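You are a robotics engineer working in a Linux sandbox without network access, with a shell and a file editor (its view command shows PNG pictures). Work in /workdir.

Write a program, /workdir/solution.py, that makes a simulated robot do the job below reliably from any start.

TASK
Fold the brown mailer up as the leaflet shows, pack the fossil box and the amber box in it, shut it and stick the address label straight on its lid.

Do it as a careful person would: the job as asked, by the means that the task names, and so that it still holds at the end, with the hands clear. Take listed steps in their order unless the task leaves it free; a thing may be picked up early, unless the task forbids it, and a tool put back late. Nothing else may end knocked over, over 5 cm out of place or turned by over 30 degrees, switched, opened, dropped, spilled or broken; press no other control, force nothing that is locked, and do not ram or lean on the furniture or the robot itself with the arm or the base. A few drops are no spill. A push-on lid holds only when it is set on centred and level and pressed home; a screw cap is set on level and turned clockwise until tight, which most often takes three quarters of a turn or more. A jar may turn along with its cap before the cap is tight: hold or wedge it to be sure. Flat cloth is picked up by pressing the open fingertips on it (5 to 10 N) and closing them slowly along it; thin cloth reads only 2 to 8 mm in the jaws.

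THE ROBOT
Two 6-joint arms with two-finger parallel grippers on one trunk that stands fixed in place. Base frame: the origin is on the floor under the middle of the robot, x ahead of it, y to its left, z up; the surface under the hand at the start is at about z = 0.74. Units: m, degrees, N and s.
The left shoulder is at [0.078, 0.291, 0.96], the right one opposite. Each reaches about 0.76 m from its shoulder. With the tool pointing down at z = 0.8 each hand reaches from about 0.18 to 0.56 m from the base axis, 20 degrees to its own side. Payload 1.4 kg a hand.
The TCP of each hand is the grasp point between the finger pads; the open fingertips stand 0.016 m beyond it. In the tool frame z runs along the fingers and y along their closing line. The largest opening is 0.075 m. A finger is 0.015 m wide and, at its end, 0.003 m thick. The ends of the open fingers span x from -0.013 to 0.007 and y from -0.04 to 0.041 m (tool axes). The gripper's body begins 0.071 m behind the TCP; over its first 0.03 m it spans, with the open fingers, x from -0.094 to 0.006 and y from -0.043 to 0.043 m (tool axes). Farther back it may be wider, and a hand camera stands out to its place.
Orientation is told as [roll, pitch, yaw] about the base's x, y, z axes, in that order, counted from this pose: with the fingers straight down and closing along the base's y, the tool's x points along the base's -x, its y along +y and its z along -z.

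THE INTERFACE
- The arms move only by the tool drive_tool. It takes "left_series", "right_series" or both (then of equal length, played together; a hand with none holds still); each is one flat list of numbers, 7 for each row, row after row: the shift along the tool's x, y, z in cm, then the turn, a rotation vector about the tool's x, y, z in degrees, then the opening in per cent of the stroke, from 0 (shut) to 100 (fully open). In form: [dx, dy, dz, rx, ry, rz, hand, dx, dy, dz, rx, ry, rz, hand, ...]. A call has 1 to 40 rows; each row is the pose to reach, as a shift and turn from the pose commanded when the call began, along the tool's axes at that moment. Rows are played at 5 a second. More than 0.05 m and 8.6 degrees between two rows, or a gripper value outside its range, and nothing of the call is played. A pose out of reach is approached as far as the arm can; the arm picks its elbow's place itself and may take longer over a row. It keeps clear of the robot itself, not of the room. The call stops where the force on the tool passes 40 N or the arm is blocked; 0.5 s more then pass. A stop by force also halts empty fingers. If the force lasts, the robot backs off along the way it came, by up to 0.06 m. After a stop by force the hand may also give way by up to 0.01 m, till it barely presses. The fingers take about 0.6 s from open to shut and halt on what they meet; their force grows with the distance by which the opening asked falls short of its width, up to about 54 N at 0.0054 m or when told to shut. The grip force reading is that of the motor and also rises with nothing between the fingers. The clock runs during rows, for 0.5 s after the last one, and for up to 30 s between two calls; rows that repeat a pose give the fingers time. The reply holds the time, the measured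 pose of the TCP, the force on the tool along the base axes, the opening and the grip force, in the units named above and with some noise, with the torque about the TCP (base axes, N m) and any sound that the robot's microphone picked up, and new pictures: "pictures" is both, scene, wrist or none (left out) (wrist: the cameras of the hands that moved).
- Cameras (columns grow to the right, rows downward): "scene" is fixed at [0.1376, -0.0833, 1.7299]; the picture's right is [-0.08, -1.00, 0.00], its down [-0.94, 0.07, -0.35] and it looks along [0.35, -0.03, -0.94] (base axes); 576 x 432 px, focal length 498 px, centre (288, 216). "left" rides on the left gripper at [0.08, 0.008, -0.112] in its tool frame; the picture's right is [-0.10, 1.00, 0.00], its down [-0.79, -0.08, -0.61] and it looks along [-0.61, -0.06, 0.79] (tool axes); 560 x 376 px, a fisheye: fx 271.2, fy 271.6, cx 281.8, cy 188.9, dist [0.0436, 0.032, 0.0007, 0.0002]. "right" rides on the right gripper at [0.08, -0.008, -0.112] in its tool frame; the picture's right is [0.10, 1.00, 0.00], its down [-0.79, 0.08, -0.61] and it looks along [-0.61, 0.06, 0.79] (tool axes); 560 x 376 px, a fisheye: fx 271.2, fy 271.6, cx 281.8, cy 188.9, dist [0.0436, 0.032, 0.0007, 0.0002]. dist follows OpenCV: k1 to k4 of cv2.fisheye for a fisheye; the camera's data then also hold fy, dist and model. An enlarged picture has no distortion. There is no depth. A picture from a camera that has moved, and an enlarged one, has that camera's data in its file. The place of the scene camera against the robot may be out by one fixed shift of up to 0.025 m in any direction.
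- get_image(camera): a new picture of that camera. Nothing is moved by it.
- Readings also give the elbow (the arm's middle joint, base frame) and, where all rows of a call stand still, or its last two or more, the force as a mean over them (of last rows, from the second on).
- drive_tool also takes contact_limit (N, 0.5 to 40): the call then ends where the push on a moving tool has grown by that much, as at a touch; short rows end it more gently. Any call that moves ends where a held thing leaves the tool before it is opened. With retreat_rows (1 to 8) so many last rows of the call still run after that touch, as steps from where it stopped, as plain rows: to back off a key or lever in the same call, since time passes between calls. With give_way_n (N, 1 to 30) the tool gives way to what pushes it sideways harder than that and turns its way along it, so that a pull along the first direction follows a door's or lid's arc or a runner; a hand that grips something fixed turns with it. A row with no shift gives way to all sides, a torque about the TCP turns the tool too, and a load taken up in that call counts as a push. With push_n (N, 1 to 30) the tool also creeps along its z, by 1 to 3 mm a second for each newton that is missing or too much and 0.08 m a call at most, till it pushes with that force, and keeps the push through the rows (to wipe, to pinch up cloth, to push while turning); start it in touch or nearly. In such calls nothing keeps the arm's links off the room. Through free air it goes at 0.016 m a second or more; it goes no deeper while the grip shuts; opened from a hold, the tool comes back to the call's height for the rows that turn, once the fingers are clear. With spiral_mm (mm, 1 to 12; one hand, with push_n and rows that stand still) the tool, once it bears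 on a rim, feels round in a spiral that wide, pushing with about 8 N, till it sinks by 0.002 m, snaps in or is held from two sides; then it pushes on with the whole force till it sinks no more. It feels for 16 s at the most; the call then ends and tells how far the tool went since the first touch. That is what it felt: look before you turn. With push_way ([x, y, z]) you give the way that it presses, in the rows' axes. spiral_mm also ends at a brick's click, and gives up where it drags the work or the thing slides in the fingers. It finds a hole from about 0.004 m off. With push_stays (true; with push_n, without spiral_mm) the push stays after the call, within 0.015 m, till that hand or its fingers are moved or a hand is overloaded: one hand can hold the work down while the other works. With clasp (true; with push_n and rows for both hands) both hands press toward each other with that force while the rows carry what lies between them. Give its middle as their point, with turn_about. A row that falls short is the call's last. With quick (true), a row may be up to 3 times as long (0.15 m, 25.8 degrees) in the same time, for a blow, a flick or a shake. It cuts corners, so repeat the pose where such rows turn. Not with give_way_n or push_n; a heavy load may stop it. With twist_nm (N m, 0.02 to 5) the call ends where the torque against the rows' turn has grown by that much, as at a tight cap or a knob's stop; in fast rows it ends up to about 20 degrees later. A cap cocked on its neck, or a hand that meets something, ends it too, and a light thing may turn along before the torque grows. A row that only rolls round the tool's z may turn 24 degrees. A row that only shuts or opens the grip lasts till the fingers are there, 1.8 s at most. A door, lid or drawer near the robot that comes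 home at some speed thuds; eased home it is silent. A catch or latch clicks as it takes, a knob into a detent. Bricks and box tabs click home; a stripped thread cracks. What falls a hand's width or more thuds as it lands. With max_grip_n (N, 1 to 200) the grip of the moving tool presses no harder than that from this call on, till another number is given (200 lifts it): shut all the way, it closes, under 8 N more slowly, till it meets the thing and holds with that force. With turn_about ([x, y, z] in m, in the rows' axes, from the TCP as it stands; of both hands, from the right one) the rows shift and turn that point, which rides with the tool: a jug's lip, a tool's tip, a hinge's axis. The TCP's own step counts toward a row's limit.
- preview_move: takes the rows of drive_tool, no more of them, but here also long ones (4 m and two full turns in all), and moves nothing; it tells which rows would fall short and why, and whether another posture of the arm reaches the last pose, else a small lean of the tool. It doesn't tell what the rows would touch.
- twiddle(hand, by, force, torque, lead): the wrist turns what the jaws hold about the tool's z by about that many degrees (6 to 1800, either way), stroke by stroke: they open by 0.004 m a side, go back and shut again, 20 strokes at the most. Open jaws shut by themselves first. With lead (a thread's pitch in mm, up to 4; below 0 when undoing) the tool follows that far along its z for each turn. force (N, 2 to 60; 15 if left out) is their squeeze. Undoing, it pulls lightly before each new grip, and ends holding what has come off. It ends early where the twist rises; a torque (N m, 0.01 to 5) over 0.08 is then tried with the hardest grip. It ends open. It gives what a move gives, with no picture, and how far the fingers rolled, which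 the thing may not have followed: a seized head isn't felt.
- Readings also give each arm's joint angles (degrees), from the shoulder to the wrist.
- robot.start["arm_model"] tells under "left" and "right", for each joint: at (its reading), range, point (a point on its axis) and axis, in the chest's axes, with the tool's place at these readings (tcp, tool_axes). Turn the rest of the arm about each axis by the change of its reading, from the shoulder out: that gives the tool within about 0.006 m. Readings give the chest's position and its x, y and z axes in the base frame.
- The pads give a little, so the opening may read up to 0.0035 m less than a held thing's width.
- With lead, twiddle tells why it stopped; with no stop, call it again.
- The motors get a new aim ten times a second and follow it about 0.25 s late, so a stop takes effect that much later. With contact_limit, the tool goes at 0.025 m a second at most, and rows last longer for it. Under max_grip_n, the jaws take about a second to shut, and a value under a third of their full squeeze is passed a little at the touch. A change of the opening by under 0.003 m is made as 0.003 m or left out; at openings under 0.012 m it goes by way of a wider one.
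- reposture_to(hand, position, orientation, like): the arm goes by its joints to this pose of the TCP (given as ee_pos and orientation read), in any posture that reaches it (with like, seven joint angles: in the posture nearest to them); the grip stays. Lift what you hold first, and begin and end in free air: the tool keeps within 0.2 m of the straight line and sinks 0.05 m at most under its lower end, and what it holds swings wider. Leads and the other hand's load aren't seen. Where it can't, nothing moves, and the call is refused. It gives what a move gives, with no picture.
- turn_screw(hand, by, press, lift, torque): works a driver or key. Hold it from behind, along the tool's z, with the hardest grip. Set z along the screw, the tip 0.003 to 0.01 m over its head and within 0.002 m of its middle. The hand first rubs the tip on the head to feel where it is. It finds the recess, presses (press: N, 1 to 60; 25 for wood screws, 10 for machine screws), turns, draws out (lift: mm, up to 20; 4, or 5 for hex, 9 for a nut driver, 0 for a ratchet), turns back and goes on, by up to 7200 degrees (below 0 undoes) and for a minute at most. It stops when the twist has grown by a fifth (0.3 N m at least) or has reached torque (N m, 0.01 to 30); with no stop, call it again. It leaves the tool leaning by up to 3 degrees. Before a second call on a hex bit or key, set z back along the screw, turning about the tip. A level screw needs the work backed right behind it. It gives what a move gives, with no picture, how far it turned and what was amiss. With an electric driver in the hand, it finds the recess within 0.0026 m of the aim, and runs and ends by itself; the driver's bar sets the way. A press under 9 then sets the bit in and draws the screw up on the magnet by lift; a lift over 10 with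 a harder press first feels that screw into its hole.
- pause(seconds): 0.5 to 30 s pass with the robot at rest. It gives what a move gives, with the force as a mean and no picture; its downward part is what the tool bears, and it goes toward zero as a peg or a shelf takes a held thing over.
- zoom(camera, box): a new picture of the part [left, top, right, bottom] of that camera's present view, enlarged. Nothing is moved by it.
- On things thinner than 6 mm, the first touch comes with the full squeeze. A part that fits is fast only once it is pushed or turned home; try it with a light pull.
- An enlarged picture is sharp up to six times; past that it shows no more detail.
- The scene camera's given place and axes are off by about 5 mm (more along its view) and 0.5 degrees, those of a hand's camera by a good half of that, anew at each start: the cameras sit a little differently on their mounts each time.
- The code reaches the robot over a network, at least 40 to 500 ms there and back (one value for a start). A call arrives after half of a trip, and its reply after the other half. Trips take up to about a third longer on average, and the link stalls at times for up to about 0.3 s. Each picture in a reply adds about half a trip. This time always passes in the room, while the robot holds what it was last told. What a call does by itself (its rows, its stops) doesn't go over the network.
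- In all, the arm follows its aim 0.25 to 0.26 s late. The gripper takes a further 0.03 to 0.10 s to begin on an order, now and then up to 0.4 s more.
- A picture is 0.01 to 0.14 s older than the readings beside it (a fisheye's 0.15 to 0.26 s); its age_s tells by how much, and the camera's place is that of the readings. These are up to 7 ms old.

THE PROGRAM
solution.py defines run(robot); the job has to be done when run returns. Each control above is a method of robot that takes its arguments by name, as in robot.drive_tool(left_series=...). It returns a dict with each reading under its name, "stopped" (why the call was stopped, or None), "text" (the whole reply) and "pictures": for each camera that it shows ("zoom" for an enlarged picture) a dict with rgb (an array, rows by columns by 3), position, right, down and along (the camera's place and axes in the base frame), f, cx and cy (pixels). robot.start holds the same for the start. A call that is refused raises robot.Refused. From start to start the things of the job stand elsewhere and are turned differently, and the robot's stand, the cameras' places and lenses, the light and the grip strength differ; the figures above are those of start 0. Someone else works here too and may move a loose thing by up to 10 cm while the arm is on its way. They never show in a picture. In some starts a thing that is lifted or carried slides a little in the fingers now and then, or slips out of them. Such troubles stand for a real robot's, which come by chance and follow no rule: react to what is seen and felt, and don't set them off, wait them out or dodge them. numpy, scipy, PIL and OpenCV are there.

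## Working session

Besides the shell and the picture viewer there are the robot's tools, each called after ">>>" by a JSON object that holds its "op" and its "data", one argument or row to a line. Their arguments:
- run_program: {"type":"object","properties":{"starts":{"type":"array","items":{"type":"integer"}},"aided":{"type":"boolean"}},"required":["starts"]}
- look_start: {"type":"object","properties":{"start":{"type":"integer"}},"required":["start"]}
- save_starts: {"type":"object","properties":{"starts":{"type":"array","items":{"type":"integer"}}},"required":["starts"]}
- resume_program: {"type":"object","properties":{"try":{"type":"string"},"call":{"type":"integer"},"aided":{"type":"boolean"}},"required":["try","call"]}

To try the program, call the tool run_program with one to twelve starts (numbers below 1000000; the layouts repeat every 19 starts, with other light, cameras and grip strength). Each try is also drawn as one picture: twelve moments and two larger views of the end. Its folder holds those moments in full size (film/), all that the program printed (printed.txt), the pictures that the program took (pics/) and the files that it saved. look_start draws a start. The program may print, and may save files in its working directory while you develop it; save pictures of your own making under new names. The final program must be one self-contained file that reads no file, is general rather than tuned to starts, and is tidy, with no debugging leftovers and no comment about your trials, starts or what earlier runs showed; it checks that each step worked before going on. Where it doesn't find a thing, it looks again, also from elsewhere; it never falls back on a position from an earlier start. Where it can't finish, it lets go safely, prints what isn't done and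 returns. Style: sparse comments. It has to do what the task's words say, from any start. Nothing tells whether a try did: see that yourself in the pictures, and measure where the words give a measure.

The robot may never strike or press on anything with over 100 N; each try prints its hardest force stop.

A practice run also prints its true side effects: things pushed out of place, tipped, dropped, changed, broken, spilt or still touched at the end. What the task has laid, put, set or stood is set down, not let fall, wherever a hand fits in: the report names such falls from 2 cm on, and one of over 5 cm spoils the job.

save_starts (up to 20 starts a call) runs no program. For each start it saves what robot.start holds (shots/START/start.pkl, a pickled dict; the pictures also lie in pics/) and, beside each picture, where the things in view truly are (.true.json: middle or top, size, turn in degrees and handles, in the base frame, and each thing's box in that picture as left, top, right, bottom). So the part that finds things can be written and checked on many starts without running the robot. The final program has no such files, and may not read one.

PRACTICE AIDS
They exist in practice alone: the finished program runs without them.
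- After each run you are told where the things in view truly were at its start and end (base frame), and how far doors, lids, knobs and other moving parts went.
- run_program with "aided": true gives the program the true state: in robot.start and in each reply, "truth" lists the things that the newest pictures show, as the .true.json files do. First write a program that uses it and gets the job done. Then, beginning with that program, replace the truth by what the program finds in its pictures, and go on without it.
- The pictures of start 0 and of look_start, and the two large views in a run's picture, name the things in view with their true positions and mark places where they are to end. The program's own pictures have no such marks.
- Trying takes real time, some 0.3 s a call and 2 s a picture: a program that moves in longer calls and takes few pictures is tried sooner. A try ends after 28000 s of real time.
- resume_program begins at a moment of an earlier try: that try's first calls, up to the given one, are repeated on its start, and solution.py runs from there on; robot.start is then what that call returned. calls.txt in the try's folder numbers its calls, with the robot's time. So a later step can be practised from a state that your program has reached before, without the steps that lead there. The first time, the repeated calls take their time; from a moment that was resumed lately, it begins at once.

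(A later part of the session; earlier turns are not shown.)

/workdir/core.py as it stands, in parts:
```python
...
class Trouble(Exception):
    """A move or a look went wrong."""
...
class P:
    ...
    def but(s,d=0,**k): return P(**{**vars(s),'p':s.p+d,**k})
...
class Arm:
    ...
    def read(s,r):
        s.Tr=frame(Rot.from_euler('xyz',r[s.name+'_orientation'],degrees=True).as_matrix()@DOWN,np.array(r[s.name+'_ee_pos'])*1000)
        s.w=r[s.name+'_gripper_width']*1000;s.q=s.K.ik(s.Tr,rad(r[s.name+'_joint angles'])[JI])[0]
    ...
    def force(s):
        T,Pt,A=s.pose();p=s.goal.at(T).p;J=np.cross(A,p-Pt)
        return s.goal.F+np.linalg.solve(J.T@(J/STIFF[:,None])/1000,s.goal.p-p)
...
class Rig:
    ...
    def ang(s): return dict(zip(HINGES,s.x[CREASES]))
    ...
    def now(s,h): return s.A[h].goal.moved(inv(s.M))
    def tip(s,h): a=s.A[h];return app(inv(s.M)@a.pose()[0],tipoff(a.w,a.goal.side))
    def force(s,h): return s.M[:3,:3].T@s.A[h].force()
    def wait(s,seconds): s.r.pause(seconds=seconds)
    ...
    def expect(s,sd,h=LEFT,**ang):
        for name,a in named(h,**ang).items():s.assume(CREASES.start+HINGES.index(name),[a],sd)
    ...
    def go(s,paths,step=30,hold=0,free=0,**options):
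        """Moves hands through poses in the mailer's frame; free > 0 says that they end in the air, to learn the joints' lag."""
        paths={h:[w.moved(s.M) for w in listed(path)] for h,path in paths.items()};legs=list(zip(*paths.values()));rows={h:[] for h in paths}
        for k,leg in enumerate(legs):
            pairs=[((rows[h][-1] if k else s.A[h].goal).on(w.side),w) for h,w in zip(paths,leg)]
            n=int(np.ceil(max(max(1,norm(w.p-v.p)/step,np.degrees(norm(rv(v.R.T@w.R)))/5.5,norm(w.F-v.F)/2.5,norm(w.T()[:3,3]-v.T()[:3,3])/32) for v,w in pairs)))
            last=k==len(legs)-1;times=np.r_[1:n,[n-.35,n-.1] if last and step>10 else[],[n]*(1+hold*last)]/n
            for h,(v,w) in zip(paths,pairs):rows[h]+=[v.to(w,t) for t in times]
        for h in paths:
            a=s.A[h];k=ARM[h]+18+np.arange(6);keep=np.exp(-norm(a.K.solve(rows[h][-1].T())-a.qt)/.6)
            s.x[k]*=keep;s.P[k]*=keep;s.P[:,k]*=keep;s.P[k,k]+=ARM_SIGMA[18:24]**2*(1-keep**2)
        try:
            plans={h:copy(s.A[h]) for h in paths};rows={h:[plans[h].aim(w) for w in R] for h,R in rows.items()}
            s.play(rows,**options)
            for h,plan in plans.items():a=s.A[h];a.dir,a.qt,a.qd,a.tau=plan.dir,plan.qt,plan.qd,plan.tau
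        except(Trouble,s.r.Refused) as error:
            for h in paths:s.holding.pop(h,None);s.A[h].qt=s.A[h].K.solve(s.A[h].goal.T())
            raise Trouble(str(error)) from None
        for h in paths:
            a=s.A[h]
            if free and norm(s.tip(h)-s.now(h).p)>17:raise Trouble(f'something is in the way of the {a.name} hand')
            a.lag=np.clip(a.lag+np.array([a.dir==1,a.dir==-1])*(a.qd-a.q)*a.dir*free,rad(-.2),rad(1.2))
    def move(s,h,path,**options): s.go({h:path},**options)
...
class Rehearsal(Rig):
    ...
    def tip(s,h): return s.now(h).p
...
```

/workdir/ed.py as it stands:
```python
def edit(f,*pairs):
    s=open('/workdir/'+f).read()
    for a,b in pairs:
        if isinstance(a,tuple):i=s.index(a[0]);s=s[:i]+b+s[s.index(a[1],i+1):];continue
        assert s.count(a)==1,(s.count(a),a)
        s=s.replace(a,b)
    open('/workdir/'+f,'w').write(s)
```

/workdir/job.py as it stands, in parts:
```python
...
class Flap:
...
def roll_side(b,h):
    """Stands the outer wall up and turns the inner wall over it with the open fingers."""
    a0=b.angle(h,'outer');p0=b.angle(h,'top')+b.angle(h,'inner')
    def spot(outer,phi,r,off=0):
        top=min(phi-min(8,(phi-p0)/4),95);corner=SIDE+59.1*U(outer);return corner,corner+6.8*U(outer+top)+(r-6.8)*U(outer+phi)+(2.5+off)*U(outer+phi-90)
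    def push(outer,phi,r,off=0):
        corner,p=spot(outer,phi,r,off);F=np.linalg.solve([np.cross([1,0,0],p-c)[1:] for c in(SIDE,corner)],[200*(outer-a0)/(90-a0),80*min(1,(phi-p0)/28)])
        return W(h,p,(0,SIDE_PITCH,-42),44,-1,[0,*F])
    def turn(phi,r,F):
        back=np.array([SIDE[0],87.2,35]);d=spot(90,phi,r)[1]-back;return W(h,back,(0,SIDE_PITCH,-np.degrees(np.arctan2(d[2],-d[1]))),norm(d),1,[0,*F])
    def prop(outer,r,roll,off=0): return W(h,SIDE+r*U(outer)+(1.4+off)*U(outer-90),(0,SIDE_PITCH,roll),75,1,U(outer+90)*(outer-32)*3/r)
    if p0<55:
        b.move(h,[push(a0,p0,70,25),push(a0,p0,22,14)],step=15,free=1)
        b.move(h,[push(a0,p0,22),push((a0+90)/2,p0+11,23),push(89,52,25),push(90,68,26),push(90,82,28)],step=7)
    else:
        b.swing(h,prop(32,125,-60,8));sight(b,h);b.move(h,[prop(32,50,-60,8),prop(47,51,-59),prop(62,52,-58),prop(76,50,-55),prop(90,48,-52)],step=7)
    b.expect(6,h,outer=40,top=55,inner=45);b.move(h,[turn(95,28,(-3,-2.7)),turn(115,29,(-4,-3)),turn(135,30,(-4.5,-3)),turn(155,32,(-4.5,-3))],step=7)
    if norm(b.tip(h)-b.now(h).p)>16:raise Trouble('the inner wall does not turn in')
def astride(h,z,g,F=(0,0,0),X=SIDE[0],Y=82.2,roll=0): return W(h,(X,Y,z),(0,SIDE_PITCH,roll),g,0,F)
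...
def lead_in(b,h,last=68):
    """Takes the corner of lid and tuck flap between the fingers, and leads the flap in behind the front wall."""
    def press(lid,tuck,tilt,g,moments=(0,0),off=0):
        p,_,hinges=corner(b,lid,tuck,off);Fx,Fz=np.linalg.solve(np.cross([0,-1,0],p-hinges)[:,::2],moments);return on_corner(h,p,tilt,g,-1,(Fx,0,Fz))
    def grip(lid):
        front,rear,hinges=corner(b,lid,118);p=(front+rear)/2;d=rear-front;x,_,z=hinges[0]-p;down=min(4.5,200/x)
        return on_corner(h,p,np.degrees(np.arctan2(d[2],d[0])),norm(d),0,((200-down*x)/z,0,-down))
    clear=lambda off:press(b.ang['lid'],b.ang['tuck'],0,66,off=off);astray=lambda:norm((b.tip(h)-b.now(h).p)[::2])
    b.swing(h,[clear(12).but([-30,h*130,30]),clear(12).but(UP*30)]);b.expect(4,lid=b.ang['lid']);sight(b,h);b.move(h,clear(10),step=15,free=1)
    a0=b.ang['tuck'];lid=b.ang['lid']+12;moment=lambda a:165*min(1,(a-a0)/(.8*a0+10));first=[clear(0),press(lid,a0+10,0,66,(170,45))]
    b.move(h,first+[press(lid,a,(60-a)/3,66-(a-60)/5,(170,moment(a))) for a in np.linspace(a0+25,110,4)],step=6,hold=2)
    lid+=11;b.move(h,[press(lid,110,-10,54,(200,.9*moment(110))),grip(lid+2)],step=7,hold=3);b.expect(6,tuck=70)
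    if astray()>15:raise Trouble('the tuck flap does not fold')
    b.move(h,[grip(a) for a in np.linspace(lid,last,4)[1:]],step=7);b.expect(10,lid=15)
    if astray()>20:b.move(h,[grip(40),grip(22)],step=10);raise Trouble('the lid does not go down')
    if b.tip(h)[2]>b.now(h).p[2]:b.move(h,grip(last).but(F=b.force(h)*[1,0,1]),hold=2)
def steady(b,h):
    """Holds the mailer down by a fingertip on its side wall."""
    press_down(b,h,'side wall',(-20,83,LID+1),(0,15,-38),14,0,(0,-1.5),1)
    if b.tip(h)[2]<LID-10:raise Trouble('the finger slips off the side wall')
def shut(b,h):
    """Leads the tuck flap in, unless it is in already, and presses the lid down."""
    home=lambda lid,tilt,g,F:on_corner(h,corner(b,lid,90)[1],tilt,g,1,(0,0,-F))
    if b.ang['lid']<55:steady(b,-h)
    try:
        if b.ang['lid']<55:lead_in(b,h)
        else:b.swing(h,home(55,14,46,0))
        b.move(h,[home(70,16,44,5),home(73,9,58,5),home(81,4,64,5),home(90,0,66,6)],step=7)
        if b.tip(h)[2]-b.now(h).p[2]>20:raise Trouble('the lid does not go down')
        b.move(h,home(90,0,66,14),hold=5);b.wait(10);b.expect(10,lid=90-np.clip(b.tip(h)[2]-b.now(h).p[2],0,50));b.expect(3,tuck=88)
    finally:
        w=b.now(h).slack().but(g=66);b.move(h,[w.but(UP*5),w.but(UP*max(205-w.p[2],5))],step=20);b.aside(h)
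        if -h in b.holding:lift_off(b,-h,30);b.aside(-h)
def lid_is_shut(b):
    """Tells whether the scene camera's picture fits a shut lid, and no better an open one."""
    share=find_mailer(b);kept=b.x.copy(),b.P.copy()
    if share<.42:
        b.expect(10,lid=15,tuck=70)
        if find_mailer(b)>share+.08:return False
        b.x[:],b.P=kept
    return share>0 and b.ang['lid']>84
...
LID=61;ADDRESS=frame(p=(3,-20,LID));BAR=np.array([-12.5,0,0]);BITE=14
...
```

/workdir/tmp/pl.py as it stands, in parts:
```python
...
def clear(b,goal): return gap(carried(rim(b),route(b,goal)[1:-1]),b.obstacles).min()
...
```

```bash
cd /workdir; cut -c1-200 runs/100_start229/log.txt | sed 's/  */ /g;s/\. / /g;s/wingL.*//;s/wingR=91//' | tail -n +13 | grep -v press_down
```

```text
 479 lead_in<lead_in l [ 43 25 200.] err [-0.3 -1.2 -0.6] F [0.1 0.3 0.4] w 66.0 tuck=42  
 480 lead_in<lead_in l [ 5 25 147.] err [-0.9 1 -0.9] F [ 0.9 -0.1 -4.4] w 57.5 tuck=115 lid=11  
 481 lead_in<lead_in l [ 9 25 128.] err [16.5 5.7 -8.1] F [-3 0 -1.1] w 38.1 tuck=138 
 482 shut<step l [ 9 25 205.] err [ 1.8 -0.6 -1.4] F [-0.3 0.3 0.6] w 66.5 tuck=74  
 484 lift_off<shut r [-20 -83 92.] err [-1 1.3 -1.3] F [-0 -0.4 0.5] w 0.0
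* TROUBLE 485 shutting the lid : the tuck flap does not fold ['step', 'shut', 'lead_in']
 L 486 scene 171/0.47 [392 11 34.] err [-10.2 1.3 0.7] tuck=71 
 L 488 scene 147/0.40 [390 11 34.] err [-11.8 0.9 0.8] tuck=70 
 L 490 right 247/0.53 [392 12 34.] err [-10.3 1.8 0.8] tip [ 0.1 -2.9 0.1] tuck=77(74) 
 494 lead_in<lead_in l [ 22 25 216.] err [ 0.8 -1.2 -1.4] F [-0 0.4 0.7] w 65.6  tuck=74 
 L 495 left 93/0.53 [392 12 34.] err [-10.4 1.6 0.8] tip [ 1.8 -0.5 1.9] tuck=77(74) 
 496 lead_in<lead_in l [ 19 25 184.] err [ 0.2 -0.2 -0.5] F [0 0.1 0.2] w 65.6 tuck=74  
 497 lead_in<lead_in l [ 0 25 144.] err [ 2.5 1.5 -0.7] F [-0.7 -0.4 -2.8] w 55.3 tuck=111 
 TEXT ['stopped in row 6 (left hand): the held thing left the tool; the commanded pose is now the measured one']
 501 bear<play r [-20 -83 62.] err [-1.3 5.2 0.3] F [ -0.1 0.3 -13.6] w 0.0
 502 lead_in<lead_in l [ 6 25 125.] err [14.5 5.3 -6.5] F [-2.8 0.1 -1.3] w 37.7 tuck=139 
 503 shut<step l [ 6 25 205.] err [ 3 -1.9 -1.2] F [-0.5 0.5 0.8] w 65.6 tuck=83  
 505 lift_off<shut r [-20 -83 92.] err [-1.5 3.4 -1.1] F [-0.1 -0.9 0.6] w 0.0
* TROUBLE 506 shutting the lid : the tuck flap does not fold ['step', 'shut', 'lead_in']
 L 507 scene 179/0.49 [386 10 37.] err [-9.2 1.8 0.1] tuck=70 
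 L 509 scene 170/0.43 [384 8 37.] err [-11 0.3 0.1] tuck=70 
 L 511 right 230/0.52 [387 9 37.] err [-8.3 0.8 0.2] tip [ 1.3 -1.6 1 ] tuck=70(83) 
 515 lead_in<lead_in l [ 22 25 219.] err [ 2 -0.7 1.5] F [-0.3 -0.1 -0.5] w 65.5  tuck=83 
 L 516 left 95/0.56 [387 8 37.] err [-8.1 -0.6 0.2] tip [ 1.6 -0.4 3.4] tuck=70(83) 
 517 lead_in<lead_in l [ 20 25 187.] err [ 1.7 0.9 -0.2] F [-0.3 -0.2 -0.1] w 65.5 tuck=83  
 518 lead_in<lead_in l [ -0 25 144.] err [ 3.9 1.9 -5.4] F [-0.4 0.2 -1.6] w 55.8 tuck=112 lid=-3 
 519 lead_in<lead_in l [ 5 25 125.] err [15.1 5.5 -8 ] F [-3 0.4 -0.5] w 39.4 tuck=136 
 520 shut<step l [ 5 25 205.] err [ 1.1 -1.1 -2.3] F [-0.2 0.6 1.1] w 65.6 tuck=83  
 522 lift_off<shut r [-20 -83 92.] err [-1.6 -0.1 -1.9] F [ 0.1 -0.1 0.5] w 0.0
* TROUBLE 523 shutting the lid : the tuck flap does not fold ['step', 'shut', 'lead_in']
 L 524 scene 185/0.47 [380 8 41.] err [-7.4 0.9 0.6] tuck=71 
 L 526 scene 180/0.46 [377 7 41.] err [-10.1 -0.1 0.6] tuck=71 
 L 528 right 229/0.48 [380 8 41.] err [-6.9 1.2 0.7] tip [ 1 -2.8 2.2] lid=3(2) tuck=74(83) 
 532 lead_in<lead_in l [ 18 25 217.] err [-1.6 -2.9 0.4] F [0.3 0.6 0.3] w 66.1  tuck=83 
 L 533 left 92/0.57 [380 8 41.] err [-7 0.9 0.7] tip [ 2.3 -0.7 1.5] tuck=74(83) 
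 534 lead_in<lead_in l [ 19 25 185.] err [-1.7 0.4 -0.5] F [0.3 0 0.2] w 66.1 tuck=83  
 535 lead_in<lead_in l [ -0 25 144.] err [ 3.1 3.5 -6.4] F [-0.4 0.1 -1 ] w 55.6 tuck=113 
 536 lead_in<lead_in l [ 5 25 125.] err [13.1 6.9 -4.8] F [-2.5 -0.5 -2.6] w 39.3 tuck=137 
 537 lead_in<lead_in l [-25 25 78.] err [11.3 5.6 8.3] F [-1.3 -1.5 -5.2] w 39.3  tuck=138 lid=46 
 538 lead_in<lead_in l [-25 25 78.] err [ 1.5 5.2 -6.1] F [-2.2 0.2 -3.1] w 39.1  tuck=138 lid=68 
 539 shut<step l [-14 25 65.] err [7.9 3.9 0.4] F [-1.3 -0.6 -6.5] w 67.0 lid=91  tuck=89 
 540 shut<step l [-14 25 65.] err [ 8.1 2.9 -0 ] F [ -1.4 -0.3 -14 ] w 67.0 lid=91  tuck=89 
 542 shut<step l [-14 25 205.] err [ 6.6 -1.1 -1.2] F [-1.3 0.6 1 ] w 67.0  lid=90 tuck=90 
 544 lift_off<shut r [-20 -83 92.] err [-1.7 2.2 0.4] F [ 0.2 -0.4 -0.1] w 0.0
 L 546 scene 226/0.49 [373 5 44.] err [-8.2 0.2 0.2] lid=90 tuck=88 
 L 548 scene 224/0.50 [371 4 44.] err [-9.5 -0.8 0.2] lid=90 tuck=87 
* 548 shutting the lid ok [373 5 44.] lid=90 tuck=88 
* ALL DONE 548 1620.9
* truth 
```

```bash
cd /workdir; python3 - <<'E'
from ed import edit
edit('job.py',
(("    a0=b.ang['tuck'];lid=b.ang['lid']+12;moment","def steady"),'''    a0=b.ang['tuck'];lid=b.ang['lid']+12;first=[clear(0),press(lid,a0+10,0,66,(170,45))]
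    b.move(h,first+[press(lid,a,(60-a)/3,66-(a-60)/5,(170,165*min(1,(a-a0)/(.8*a0+10)))) for a in np.linspace(a0+25,110,4)],step=6,hold=2)
    b.move(h,grip(lid),step=7,hold=3);b.expect(6,tuck=74)
    if b.lack(h)[2]>12:raise Trouble('the tuck flap does not fold')
    b.move(h,[grip(a) for a in np.linspace(lid,last,5)[1:]],step=7);b.expect(10,lid=15)
    if b.lack(h)[2]>18:b.move(h,[grip(40),grip(22)],step=10);raise Trouble('the lid does not go down')
    if b.lack(h)@(.5,0,1)>1:b.move(h,grip(last).but(F=b.force(h)*[1,0,1]),hold=2)
'''),
(";astray=lambda:norm((b.tip(h)-b.now(h).p)[::2])",""),
("if b.tip(h)[2]-b.now(h).p[2]>20:","if b.lack(h)[2]>20:"),
("np.clip(b.tip(h)[2]-b.now(h).p[2],0,50)","np.clip(b.lack(h)[2],0,50)"),
("if b.tip(h)[2]<LID-10","if b.lack(h)[2]<-11"),
("norm(b.tip(h)-b.now(h).p)>16","norm(b.lack(h))>16"),
("b.expect(10,lid=15,tuck=70)","b.expect(10,lid=15,tuck=74)"),
)
edit('core.py',("    def force(s,h): return s.M","    def lack(s,h): return s.tip(h)-s.now(h).p\n    def force(s,h): return s.M"),("norm(s.tip(h)-s.now(h).p)>17","norm(s.lack(h))>17"))
import re
for f in('core.py','job.py'):
    s=open(f).read();open(f,'w').write(s.replace('.lack(','.error(').replace('def lack(','def error('))
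E
grep -n "error" core.py job.py | cut -c1-140; cat vis.py
```

```text
core.py:104:    """The robot, with one Kalman filter for the mailer, its creases, the thing in view, the scene camera and both arms' errors.
core.py:119:    def error(s,h): return s.tip(h)-s.now(h).p
core.py:156:        a=s.A[h];place,error,score=camera_place(Cam(s.r.zoom(camera=a.name,box=[175,70,390,285])['pictures']['zoom']),a.mount,a.
core.py:157:        if error<1.5 and score>.25:a.mount[:3,3]=place
core.py:193:        except(Trouble,s.r.Refused) as error:
core.py:195:            raise Trouble(str(error)) from None
core.py:198:            if free and norm(s.error(h))>17:raise Trouble(f'something is in the way of the {a.name} hand')
job.py:247:    if norm(b.error(h))>16:raise Trouble('the inner wall does not turn in')
job.py:353:    if b.error(h)[2]>12:raise Trouble('the tuck flap does not fold')
job.py:355:    if b.error(h)[2]>18:b.move(h,[grip(40),grip(22)],step=10);raise Trouble('the lid does not go down')
job.py:356:    if b.error(h)@(.5,0,1)>1:b.move(h,grip(last).but(F=b.force(h)*[1,0,1]),hold=2)
job.py:360:    if b.error(h)[2]<-11:raise Trouble('the finger slips off the side wall')
job.py:369:        if b.error(h)[2]>20:raise Trouble('the lid does not go down')
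job.py:370:        b.move(h,home(90,0,66,14),hold=5);b.wait(10);b.expect(10,lid=90-np.clip(b.error(h)[2],0,50));b.expect(3,tuck=88)
import re
from contextlib import suppress
from copy import copy
from functools import partial
from itertools import product
import cv2
import numpy as np
from scipy.ndimage import uniform_filter
from scipy.spatial.distance import cdist
from scipy.spatial.transform import Rotation as Rot
rad=np.radians
def Rv(v): return Rot.from_rotvec(v).as_matrix()
def rv(R): return Rot.from_matrix(R).as_rotvec()
def Rx(a): return Rv([rad(a),0,0])
def Ry(a): return Rv([0,rad(a),0])
def Rz(a): return Rv([0,0,rad(a)])
UP=np.array([0,0,1.])
def unit(v): return v/np.linalg.norm(v,axis=-1,keepdims=True)
def frame(R=np.eye(3),p=(0,0,0)):
    T=np.eye(4);T[:3,:3]=R;T[:3,3]=p;return T
def app(T,P): return np.asarray(P,float)@T[:3,:3].T+T[:3,3]
inv=np.linalg.inv;norm=np.linalg.norm
CARD=2.8
def _panels():
    def sym(h): return h+[(x,-y) for x,y in h[::-1]]
    notch=[(-112.6+10*np.sin(a),10*np.cos(a)) for a in rad([0,30,60,85])]
    ear=[(56,82.4),(56.4,128.4),(60,132.2),(94.8,132.2),(108.5,107),(110.2,82.4)]
    wing=[(115.5,74.7),(116.5,82),(120,90),(126,98),(135,106.5),(146,114.5),(158.8,122.2),(192.4,122.2),(208.5,74.7)]
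    P={'base':(None,0,0,sym([(-54,85.6),(54,85.6)])),
       'front':('base',0,-54,sym([(-54,82.4),(-112.6,82.4)]+notch)),
       'back':('base',0,54,sym([(54,82.4),(112.9,82.4)])),
       'lid':('back',0,112.9,sym([(112.9,74.7),(216,74.7)])),
       'tuck':('lid',0,216,sym([(216,69.3),(250,69.3),(258,66.5),(265,60),(268.4,50)]))}
    for s,k in((1,'L'),(-1,'R')):
        m=lambda pts,sx=1:[(sx*x,s*y) for x,y in pts]
        tab=lambda c:[(c+9.5,207.2),(c+8,209.8),(c-8,209.8),(c-9.5,207.2)]
        P['earF'+k]=('front',1,s*82.4,m(ear,-1));P['earB'+k]=('back',1,s*82.4,m(ear))
        P['wing'+k]=('lid',1,s*74.7,m(wing))
        P['outer'+k]=('base',1,s*85.6,m([(-54,85.6),(-55,90),(-55,144.7),(55,144.7),(55,90),(54,85.6)]))
        P['top'+k]=('outer'+k,1,s*144.7,m([(-51,144.7),(51,144.7),(51,151.5),(-51,151.5)]))
        P['inner'+k]=('top'+k,1,s*151.5,m([(-51,151.5),(51,151.5),(48,207.2)]+tab(28)+tab(-28)+[(-48,207.2)]))
    return P
PANELS=_panels(); NAMES=list(PANELS)
SLOTS=[[(x+a*11.1,y+b*2.15) for a,b in((-1,-1),(1,-1),(1,1),(-1,1))] for x in(-28.2,28.2) for y in(-78.7,78.7)]
MAP=np.full((1700,1800),-1,np.int16)
def _cell(P): return (np.asarray(P)[...,:2]+[130,225])*4
for i,n in enumerate(NAMES): cv2.fillPoly(MAP,[np.round((_cell(PANELS[n][3])[:,::-1]-.5)*16).astype('i4')],i,shift=4)
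for sl in SLOTS: cv2.fillPoly(MAP,[np.round((_cell(sl)[:,::-1]-.5)*16).astype('i4')],-1,shift=4)
def panel_at(P):
    c=np.clip(np.nan_to_num(_cell(P)),0,[1699,1799]).astype(int); return MAP[c[...,0],c[...,1]]
def fold(ang):
    T={}
    for n,(par,ax,at,_) in PANELS.items():
        if par is None: T[n]=np.eye(4);continue
        a=rad(ang.get(n,0))*np.sign(at); c,s=np.cos(a),np.sin(a)
        R=np.eye(3);R[ax,ax]=R[2,2]=c;R[2,ax]=s;R[ax,2]=-s
        p=np.array([0,0,CARD/2]);p[ax]=at
        T[n]=T[par]@frame(R,p-R@p)
    return T
def _edges(step=2.5):
    E=[]
    for i,poly in [(i,PANELS[n][3]) for i,n in enumerate(NAMES)]+[(0,s) for s in SLOTS]:
        poly=np.array(poly,float)
        for a,b in zip(poly,np.roll(poly,-1,0)):
            L=np.linalg.norm(b-a);k=int(round(L/step))
            for t in(np.arange(k)+.5)/max(k,1):
                p=a+(b-a)*t;d=(b-a)/L;n=np.array([d[1],-d[0]])
                if panel_at(p+n*.8)==i:n=-n
                E.append([i,*p,*n,panel_at(p+n*.8),panel_at(p+n*3.2)])
    return np.array(E)
EDGES=_edges()
def cast(T,eye,dirs,skip=None):
    best=np.full(dirs.shape[:-1],np.inf);who=np.full(best.shape,-1)
    for i,n in enumerate(NAMES):
        Ti=inv(T[n]);o=app(Ti,eye);d=dirs@Ti[:3,:3].T
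        t=(CARD/2-o[2])/np.where(abs(d[...,2])<1e-9,1e-9,d[...,2])
        ok=(t>0)&(t<best)&(panel_at(o+t[...,None]*d)==i)
        if skip is not None: ok&=skip!=i
        best=np.where(ok,t,best);who[ok]=i
    return best,who
class Cam:
    def __init__(s,c):
        U,_,V=np.linalg.svd(np.c_[c['right'],c['down'],c['along']])
        s.T=frame(U@V,np.array(c['position'])*1000);s.rgb=c['rgb'];s.raw=c
        s.f=np.array([c['f'],c.get('fy',c['f'])]);s.c=np.array([c['cx'],c['cy']])-.5
        s.k=c.get('dist') if c.get('model')=='fisheye' else None
        L=np.log(cv2.GaussianBlur(s.rgb.astype('f4'),(0,0),.7)+4)
        s.feat=np.dstack([L[...,0]-L[...,2],L.mean(2),L[...,0]-L[...,1]])
        s.grain=np.median(abs(s.feat[2:,:,0]-s.feat[:-2,:,0])*np.exp(s.feat[1:-1,:,1]))
    def evidence(s,a,b,inner,outer,on_card):
        """How much the step from a to b looks like the card's edge."""
        tint=b[...,0]-a[...,0];light=abs(b[...,1]-a[...,1]);noise=s.grain*np.exp(-np.maximum(a[...,1],b[...,1]))
        g=np.where(on_card,light/.1,np.maximum(tint-1.5*noise,0)/.05+light/.25)-noise/.1
        return g*(inner[...,0]>s.card-.16)*((outer[...,0]>s.card-.16)|(outer[...,1]>inner[...,1]+.3))
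    def px(s,P):
        xy=P[...,:2];z=P[...,2:]
        if s.k is None: return s.c+s.f*xy/np.maximum(z,1e-3)
        r=np.linalg.norm(xy,axis=-1,keepdims=True)+1e-9;t=np.arctan2(r,z);u=t*t;k=s.k
        return s.c+s.f*xy/r*t*(1+u*(k[0]+u*(k[1]+u*(k[2]+u*k[3]))))
    def ray(s,uv):
        m=(np.asarray(uv,float)-s.c)/s.f
        if s.k is None: return unit(np.concatenate([m,np.ones_like(m[...,:1])],-1))
        r=np.linalg.norm(m,axis=-1,keepdims=True)+1e-9;t=r.copy();k=s.k
        for _ in range(8):u=t*t;t=r/(1+u*(k[0]+u*(k[1]+u*(k[2]+u*k[3]))))
        return np.concatenate([m/r*np.sin(t),np.cos(t)],-1)
    def sample(s,uv,img=None):
        uv=np.clip(uv,-1e4,1e4).astype('f4')
        return cv2.remap(s.feat if img is None else img,uv[...,0],uv[...,1],cv2.INTER_LINEAR,borderMode=cv2.BORDER_REPLICATE)
    def inside(s,uv,m=2):
        h,w=s.rgb.shape[:2];return (uv[...,0]>m)&(uv[...,0]<w-1-m)&(uv[...,1]>m)&(uv[...,1]<h-1-m)
def twist(x): return frame(Rv(x[3:6]/200),x[:3])
def dot(a,b): return (a*b).sum(-1,keepdims=True)
HINGES=NAMES[1:]
PARENT=[-1]+[NAMES.index(PANELS[n][0]) for n in HINGES]
def _line(i): return [i]+_line(PARENT[i]) if i>0 else []
OWNER=EDGES[:,0].astype(int);SLOT=(abs(EDGES[:,1])<45)&(abs(abs(EDGES[:,2])-78.7)<3)
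CARRIED=np.array([[j in _line(i) for j in range(1,len(NAMES))] for i in OWNER])
CREASE=np.array([i if k>=0 and PARENT[i]==k else k if k>0 and PARENT[k]==i else 0 for i,k in EDGES[:,[0,5]].astype(int)])
class Outline:
    """The mailer's visible edges in one picture; y = camera twist (6) and crease angles."""
    def __init__(s,cam,C0,y,use=True):
        C=twist(y)@C0;eye=inv(C)[:3,3];T=fold(dict(zip(HINGES,y[6:])));TT=np.array([T[n] for n in NAMES]);A=TT[OWNER];up=A[:,:3,2]
        P=A[:,:3,0]*EDGES[:,1:2]+A[:,:3,1]*EDGES[:,2:3]+up*CARD/2+A[:,:3,3];n=A[:,:3,0]*EDGES[:,3:4]+A[:,:3,1]*EDGES[:,4:5]
        view=unit(eye-P);facing=np.sign(dot(view,up));bend=np.clip(np.r_[0,y[6:]][CREASE],0,110)[:,None]
        hollow=(bend>20)&(facing>0);side=np.where((dot(view,n)>0)&~hollow&~SLOT[:,None],-facing,facing)
        P=P+CARD/2*(side*up-hollow*n*np.tan(rad(bend/2)));t=np.cross(n,up);out=np.cross(t,view)
        ok=use&(norm(out,axis=1)>.3)&cam.inside(cam.px(app(C,P)),6)&(app(C,P)[:,2]>20)&((CREASE==0)|(bend[:,0]>20))
        out=unit(out)*np.sign(dot(out,n+side*up*~hollow));i=np.flatnonzero(ok)
        i=i[np.diff(np.cumsum(np.minimum(norm(cam.px(app(C,P[i]+t[i]*2.5))-cam.px(app(C,P[i])),axis=1)/6,1))//1,prepend=0)>0];dist=norm(P[i]-eye,axis=1)
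        depth,who=cast(T,eye,np.stack([P[i],P[i]+out[i]*2.5])-eye,np.stack([OWNER[i],0*i-1]))
        level=(abs(dot(TT[who[1],:3,2],up[i]))[:,0]>.9)&((depth[1]-1)*dist<15)
        keep=(depth[0]>1-3/dist)&((who[1]<0)|~level|SLOT[i]);i=i[keep];s.on_card=(who[1][keep]>=0)|SLOT[i];s.weight=np.where(s.on_card&~SLOT[i],.6,1);s.i=i;s.cam=cam
        Pc=app(C,P[i]);s.uv=cam.px(Pc);s.t=unit(cam.px(app(C,P[i]+t[i]*.5))-s.uv);s.n=s.t[:,::-1]*[1,-1]
        s.n*=np.sign(dot(cam.px(app(C,P[i]+out[i]*.5))-s.uv,s.n));s.P=P[i];s.Pc=Pc;s.C=C;s.T=T
        s.weight/=np.maximum(1-cdist(s.uv,s.uv)/6,0).sum(1)
    def jacobian(s,n=None):
        G=np.hstack([dot(s.cam.px(s.Pc+e*.01)-s.uv,s.n if n is None else n)/.01 for e in np.eye(3)]);cols=[]
        for name in HINGES:
            _,ax,at,_=PANELS[name];pivot=np.array([0,0,CARD/2]);pivot[ax]=at
            axis=s.T[name][:3,1-ax]*np.sign(at)*(2*ax-1)*rad(1)
            cols.append(dot(G@s.C[:3,:3],np.cross(axis,s.P-app(s.T[name],pivot))))
        return np.hstack([G,np.cross(s.Pc,G)/200,np.hstack(cols)*CARRIED[s.i]])
    def match(s,w):
        """Offset of the best edge within w pixels, its strength, and whether the spot is in view."""
        d=np.arange(-w-3,w+3.1,.5);line=s.uv[:,None]+s.n[:,None]*d[:,None]
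        f=np.mean([s.cam.sample(line+s.t[:,None]*a) for a in(-2,0,2)],0)
        g=s.cam.evidence(f[:,4:-8],f[:,8:-4],f[:,:-12],f[:,12:],s.on_card[:,None]);d=d[6:-6]
        k=(np.minimum(g,1+g/4)*np.exp(-.5*(d/w)**2)).argmax(1);r=np.arange(len(k));m=np.clip(k,1,len(d)-2)
        a,b,c=g[r,m-1],g[r,m],g[r,m+1]
        return d[m]+.5*np.clip(.5*(a-c)/np.minimum(a-2*b+c,-1e-6),-1,1),b*(k==m),f[:,0,0]>s.cam.card-.18
    def score(s,w):
        if len(s.i)==0:return 0
        off,g,seen=s.match(w);hit=np.clip(2*g-.6,0,1)*np.exp(-.5*(off/w)**2)
        return ((1.3*hit-.3)*s.weight*seen).sum()
def refine(outline,y,y0,W0,widths):
    for w in widths:
        o=outline(y)
        if len(o.i)<10:return y,0*W0,0,0
        off,g,seen=o.match(w);J=o.jacobian()[g>.5];off=off[g>.5];dy=0*y;sg=max(.5,w/5)
        for _ in range(4):
            r=J@dy-off;W=1/(1+(r/sg)**2)**2/(3*sg)**2;H=J.T@(J*W[:,None])
            dy=dy-np.linalg.solve(H+W0,J.T@(W*r)+W0@(y+dy-y0))
        y=y+dy
    hits=(abs(r)<1).sum();return y,H,hits,hits/max(np.sum(seen),1)
RNG=np.random.default_rng(0)
def edge_distances(cam):
    """Distance to the nearest edge of card, for each of 12 directions."""
    h,w=cam.rgb.shape[:2];uv=np.dstack(np.meshgrid(np.arange(w),np.arange(h))).astype('f4');G=[]
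    N=np.array([[np.cos(a),np.sin(a)] for a in rad(np.arange(0,360,30))],'f4')
    for n in N[:6]:
        f=np.mean([cam.sample(uv+n[::-1]*np.float32([a,-a])) for a in(-2,0,2)],0);f=[cam.sample(uv+n*k,f) for k in(-1,1,-3,3)]
        G.append([cam.evidence(*f,False),cam.evidence(f[1],f[0],f[3],f[2],False)])
    G=np.concatenate(np.swapaxes(G,0,1));top=G.max(0)*.85
    return np.array([cv2.distanceTransform((~((g>.6)&(g>top)&(g>=cam.sample(uv+n,g))&(g>=cam.sample(uv-n,g)))).astype('u1'),cv2.DIST_L2,3) for g,n in zip(G,N)])
def search(o,D,y0,S,count=2500):
    """A few good poses within the prior, by annealed sampling."""
    Ju,Jv=(o.jacobian(e) for e in np.eye(2));layer=np.round(np.arctan2(o.n[:,1],o.n[:,0])/rad(30)).astype(int)%12
    L=np.linalg.cholesky(S);Ju,Jv=(Ju@L).astype('f4'),(Jv@L).astype('f4');H=(Ju.T@Ju+Jv.T@Jv)/len(Ju);e,V=np.linalg.eigh(H)
    Z=RNG.standard_normal((count,len(y0))).astype('f4')
    for s in np.geomspace(np.clip(e.sum()**.5/2,3,12),1.5,7):
        u=np.clip(o.uv[:,0]+Z@Ju.T+.5,0,D.shape[2]-1).astype(int);v=np.clip(o.uv[:,1]+Z@Jv.T+.5,0,D.shape[1]-1).astype(int)
        best=Z[np.argsort((Z*Z).sum(1)/2-1/(1+(D[layer,v,u]/s)**2)@o.weight)[:count//25]]
        Z=np.repeat(best,25,0);Z+=RNG.standard_normal(Z.shape)*np.minimum(.5,.5*s/np.sqrt(abs(e)+1e-9))*RNG.random((count,1))@V.T
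    return y0+best[[0,1,5,20]]@L.T
def best_angle(cam,C0,y,j,middle,sd):
    """The state with crease j at the angle that fits best."""
    pixels=abs(Outline(cam,C0,y).jacobian()[:,6+j]);step=np.clip(5/max(np.percentile(pixels,97),.1),1,3) if len(pixels) else 3
    tries=[np.r_[y[:6+j],a,y[7+j:]] for a in np.arange(max(-36,middle-4*sd),min(175,middle+4*sd),step)]
    return max(tries,key=lambda y:Outline(cam,C0,y).score(4)-min(((y[6+j]-middle)/sd)**2/2,4),default=y)
def fit_mailer(cam,C0,y0,S):
    W0=inv(S);sd=np.sqrt(np.diag(S));cost=lambda y:(y-y0)@W0@(y-y0)/2
    o=Outline(cam,C0,y0)
    if len(o.i)<10:return y0,0*W0,0,0
    inner=cam.sample((o.uv-o.n*12)[None])[0,:,0];inner=inner[inner>.2]
    if len(inner)<10:return y0,0*W0,0,0
    cam.card=np.percentile(inner,35);firm=~(CARRIED&(sd[6:]>4)).any(1);o=Outline(cam,C0,y0,firm)
    starts=[y0]
    if len(o.i)>10:starts+=list(search(o,edge_distances(cam),y0,S))
    y=max((refine(lambda y:Outline(cam,C0,y,firm),np.where(sd>4*np.r_[[99]*6,[1]*16],y0,y),y0,W0,(6,4,3))[0] for y in starts),key=lambda y:Outline(cam,C0,y,firm).score(2)-cost(y))
    for j in np.flatnonzero(sd[6:]>4):y=best_angle(cam,C0,y,j,y0[6+j],sd[6+j])
    return refine(lambda y:Outline(cam,C0,y),y,y0,W0,(5,3,2,2))
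def densify(P,step):
    P=np.asarray(P,float);d=np.r_[0,np.cumsum(np.linalg.norm(np.diff(P,axis=0),axis=1))]
    return np.array([np.interp(np.arange(0,d[-1],step),d,c) for c in P.T]).T
FINGER_OUTLINE=densify([(-22.5,0,-1),(-17.2,0,5.6),(-13.6,0,9.8),(-9,0,14.4),(-6,0,16.2),(2.5,0,16.4),(4,1.2,16),(4,2.1,15.5),(4,5.7,-4)],1)
def camera_place(cam,mount,width):
    rows,rhs=[],[]
    for side in(-1,1):
        at=lambda P:cam.px(app(inv(mount),(np.array(P)+[0,width/2,0])*[1,side,1]))
        uv=at(FINGER_OUTLINE);t=unit(np.gradient(uv,axis=0));n=np.c_[t[:,1],-t[:,0]]*side;shift=np.zeros(2)
        for reach,step in((50,2),(3,.25)):
            g=np.arange(-reach,reach+.1,step);S=shift+np.stack(np.meshgrid(g,g),-1).reshape(-1,1,2)
            d=cam.sample(uv+S+n*step/2+n)[...,0]-cam.sample(uv+S-n*step/2-n)[...,0]
            score=np.tanh(d/.3).mean(1);shift=S[score.argmax(),0]
        d=mount[:3,:3]@cam.ray(at([4,1.2,16])+shift);A=np.eye(3)-np.outer(d,d)
        rows.append(A);rhs.append(A@[4,side*(width/2+1.2),16])
    A,y=np.vstack(rows),np.concatenate(rhs);o=np.linalg.lstsq(A,y,rcond=None)[0]
    return o,np.abs(A@o-y).max(),score.max()
TABLE=740
FOSSIL,AMBER,LABEL='fossil box','amber box','address label'
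SIZE={FOSSIL:(70,50,17),AMBER:(66,46,17),LABEL:(75,70,0)};FOOT={FOSSIL:745,AMBER:745,LABEL:815}
def ramp(v,a,b): return np.clip((v-a)/(b-a),0,1)
def rectangle(length,width,x=0): return np.array([(x+a*length/2,b*width/2) for a,b in((-1,-1),(1,-1),(1,1),(-1,1))])
def wood(feat): return np.median(feat[(feat[...,0]>.3)&(feat[...,1]>3.5)],0)
def likeness(feat,name,table):
    tint,light,red=np.moveaxis(feat,-1,0);grey=ramp(tint,table[0]*.75,table[0]*.45)
    if name==FOSSIL:return ramp(tint,-.08,-.3)*ramp(light,table[1]-2.1,table[1]-1.7)
    if name==AMBER:return ramp(red,table[2]+.05,table[2]+.17)*ramp(tint,table[0],table[0]+.2)
    return grey*np.clip((light-table[1]+.1)/.5,-1,1.4)
class Block:
    """The silhouette of a box or the label in one picture; y = camera twist (6) and the edges' bloom."""
    def __init__(s,cam,C0,y,name):
        C=twist(y)@C0;length,width,height=SIZE[name];s.cam=cam
        corners=app(C,[(*p,z) for p in rectangle(length,width) for z in(0,height)])
        hull=corners[cv2.convexHull((corners[:,:2]/np.maximum(corners[:,2:],1)).astype('f4'),returnPoints=False)[:,0]];Pc,t=[],[]
        for a,b in zip(hull,np.roll(hull,-1,0)):
            k=int(norm(cam.px(a)-cam.px(b))/4);Pc+=[a+(b-a)*(j+1)/(k+1) for j in range(k)];t+=[unit(b-a)]*k
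        Pc,t=np.reshape(Pc,(-1,3)),np.reshape(t,(-1,3));s.i=np.flatnonzero(cam.inside(cam.px(Pc),6));s.Pc=Pc[s.i];s.uv=cam.px(s.Pc)
        s.t=unit(cam.px(s.Pc+t[s.i]*.5)-s.uv);s.n=s.t[:,::-1]*[1,-1];s.n*=np.sign(dot(s.n,s.uv-cam.px(corners.mean(0))));s.bloom=3*y[6]*s.n
    def jacobian(s):
        G=np.hstack([dot(s.cam.px(s.Pc+e*.01)-s.uv,s.n)/.01 for e in np.eye(3)]);return np.c_[G,np.cross(s.Pc,G)/200,np.full(len(G),3)]
    def step(s,uv,w): return s.cam.sample(uv-s.n*w,s.cam.like)-s.cam.sample(uv+s.n*w,s.cam.like)
    def match(s,w):
        d=np.arange(-w,w+.1,.5);line=s.uv+s.bloom+s.n*d[:,None,None];g=np.mean([s.step(line+s.t*a,k) for a in(-1.5,0,1.5) for k in(1,2)],0)
        k=(g*np.exp(-.3*(d[:,None]/w)**2)).argmax(0);r=np.arange(len(k));m=np.clip(k,1,len(d)-2);a,b,c=g[m-1,r],g[m,r],g[m+1,r]
        return d[m]+.5*np.clip(.5*(a-c)/np.minimum(a-2*b+c,-1e-6),-1,1),2*b*(k==m),k>=0
def fit_thing(cam,C0,y0,S,name):
    cam.like=likeness(cam.feat,name,wood(cam.feat)).astype('f4');outline=lambda y:Block(cam,C0,y,name);o=outline(y0)
    if len(o.i)<10:return y0,0*S,0,0
    centre=C0[:3,3];J=np.array([cam.px(app(twist(e*.01),centre))-cam.px(centre) for e in np.eye(7)]).T/.01;V=J@S@J.T
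    g=np.linspace(-3.5,3.5,45);Z=np.stack(np.meshgrid(g,g),-1).reshape(-1,2);shift=Z@np.linalg.cholesky(V).T
    score=np.mean([o.step(o.uv+shift[:,None],k) for k in(2,4,7)],(0,2))-.01*(Z*Z).sum(1)
    return refine(outline,y0+S@J.T@np.linalg.solve(V,shift[score.argmax()]),y0,inv(S),(9,6,4,3,2))
CELL=3
GRID=np.stack(np.meshgrid(np.arange(0,850,CELL),np.arange(-620,620,CELL),indexing='ij'),-1)
def top_view(cam,C,z):
    uv=cam.px(app(inv(C),np.dstack([GRID,GRID[...,0]*0+z])));return cam.sample(uv),cam.inside(uv)
def paint(polygons,yaw,half):
    mask=np.zeros((2*half+1,2*half+1),'u1')
    for p in polygons:cv2.fillPoly(mask,[np.round((np.array(p)@Rz(yaw)[:2,:2].T/CELL+half)[:,::-1]*16).astype('i4')],1,shift=4)
    return mask
def best_match(template,yaws,allowed):
    """Score, x, y and yaw of the best place for a template, which yields pairs of an image and a mask to average it over."""
    found=[]
    for yaw in yaws:
        score=sum(cv2.filter2D(image.astype('f4'),-1,mask/mask.sum(),borderType=cv2.BORDER_CONSTANT) for image,mask in template(yaw))*allowed
        found.append((score.max(),*GRID.reshape(-1,2)[score.argmax()],yaw))
    return max(found)
def grown(mask,k): return cv2.dilate(mask,cv2.getStructuringElement(cv2.MORPH_ELLIPSE,(2*k+1,2*k+1)))
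def seen_at(points,eye): return(eye+(points-eye)*eye[2]/(eye[2]-points[:,2:]))[:,:2]
def spot_mailer(cam,C,ang,near):
    top,seen=top_view(cam,C,TABLE);table=wood(top[seen]);tint=top[...,0];known=seen&(tint>table[0]*.45)&(tint<table[0]+.3)
    blur=lambda v:cv2.GaussianBlur(v.astype('f4'),(0,0),15);image=np.tanh((blur(tint*known)/(blur(known)+1e-3)-tint)/.06)*known
    T=fold(ang);panels=[app(T[n],[(*p,CARD) for p in PANELS[n][3]]) for n in NAMES];eye=C[:3,3]-[*near,TABLE]
    def template(yaw):
        mask=paint([seen_at(p,eye@Rz(yaw)) for p in panels],yaw,100)
        return(image,mask&grown(1-mask,5)),(-image,grown(mask,5)-mask)
    return best_match(template,range(-60,61,3),norm(GRID-near,axis=-1)<260)
def spot_board(cam,C):
    top,seen=top_view(cam,C,TABLE);grey=abs(likeness(top,LABEL,wood(top[seen])))**.3*seen
    def template(yaw):
        board=paint([rectangle(40,400,20)],yaw,85);return(grey,board),(-grey,paint([rectangle(70,470,5)],yaw,85)&(1-board))
    return best_match(template,range(-30,31,3),(GRID[...,0]>450)&(abs(GRID[...,1])<250))
def spot_edge(cam,C):
    top,seen=top_view(cam,C,TABLE);bare=(top[...,0]>wood(top[seen])[0]*.5)&seen
    return GRID[(bare[:,abs(GRID[0,:,1])<200].mean(1)>.6).argmax(),0,0]
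def spot_address(cam,C,lid):
    top,seen=top_view(cam,C,lid[2,3]);image=likeness(top,LABEL,wood(top[seen]))*seen;yaw=np.degrees(np.arctan2(lid[1,0],lid[0,0]))
    mask=paint([rectangle(*SIZE[LABEL][:2])],yaw,30)
    return best_match(lambda _:((image,mask),(-image,grown(mask,4)-mask)),[yaw],norm(GRID-lid[:2,3],axis=-1)<70)[:3]
def spot_thing(cam,C,name,allowed):
    length,width,height=SIZE[name];top,seen=top_view(cam,C,FOOT[name]+height*.7);image=likeness(top,name,wood(top[seen]))*seen
    mask=lambda yaw:paint([rectangle(length,width)],yaw,80)
    def box(yaw): return(image,mask(yaw)&grown(1-mask(yaw),4)),(-image,grown(mask(yaw),5)-mask(yaw))
    if name!=LABEL:return best_match(box,range(-90,90,5),allowed)
    score,*near,_=best_match(box,range(-45,45,9),allowed);eye=C[:3,3]-[*near,FOOT[LABEL]]
    def on_feeder(yaw):
        e=eye@Rz(yaw);corners=np.array([(*p,z) for p in rectangle(120,118,45) for z in(0,TABLE-FOOT[LABEL])])
        body=paint([cv2.convexHull(seen_at(corners,e).astype('f4'))[:,0]],yaw,80)|mask(yaw);dark=np.minimum(abs(image)*3,1)
        return(*box(yaw),(dark,body-mask(yaw)),(-dark,grown(body,12)-grown(body,2)))
    return(score,*best_match(on_feeder,range(-70,71,4),norm(GRID-near,axis=-1)<15)[1:])
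```

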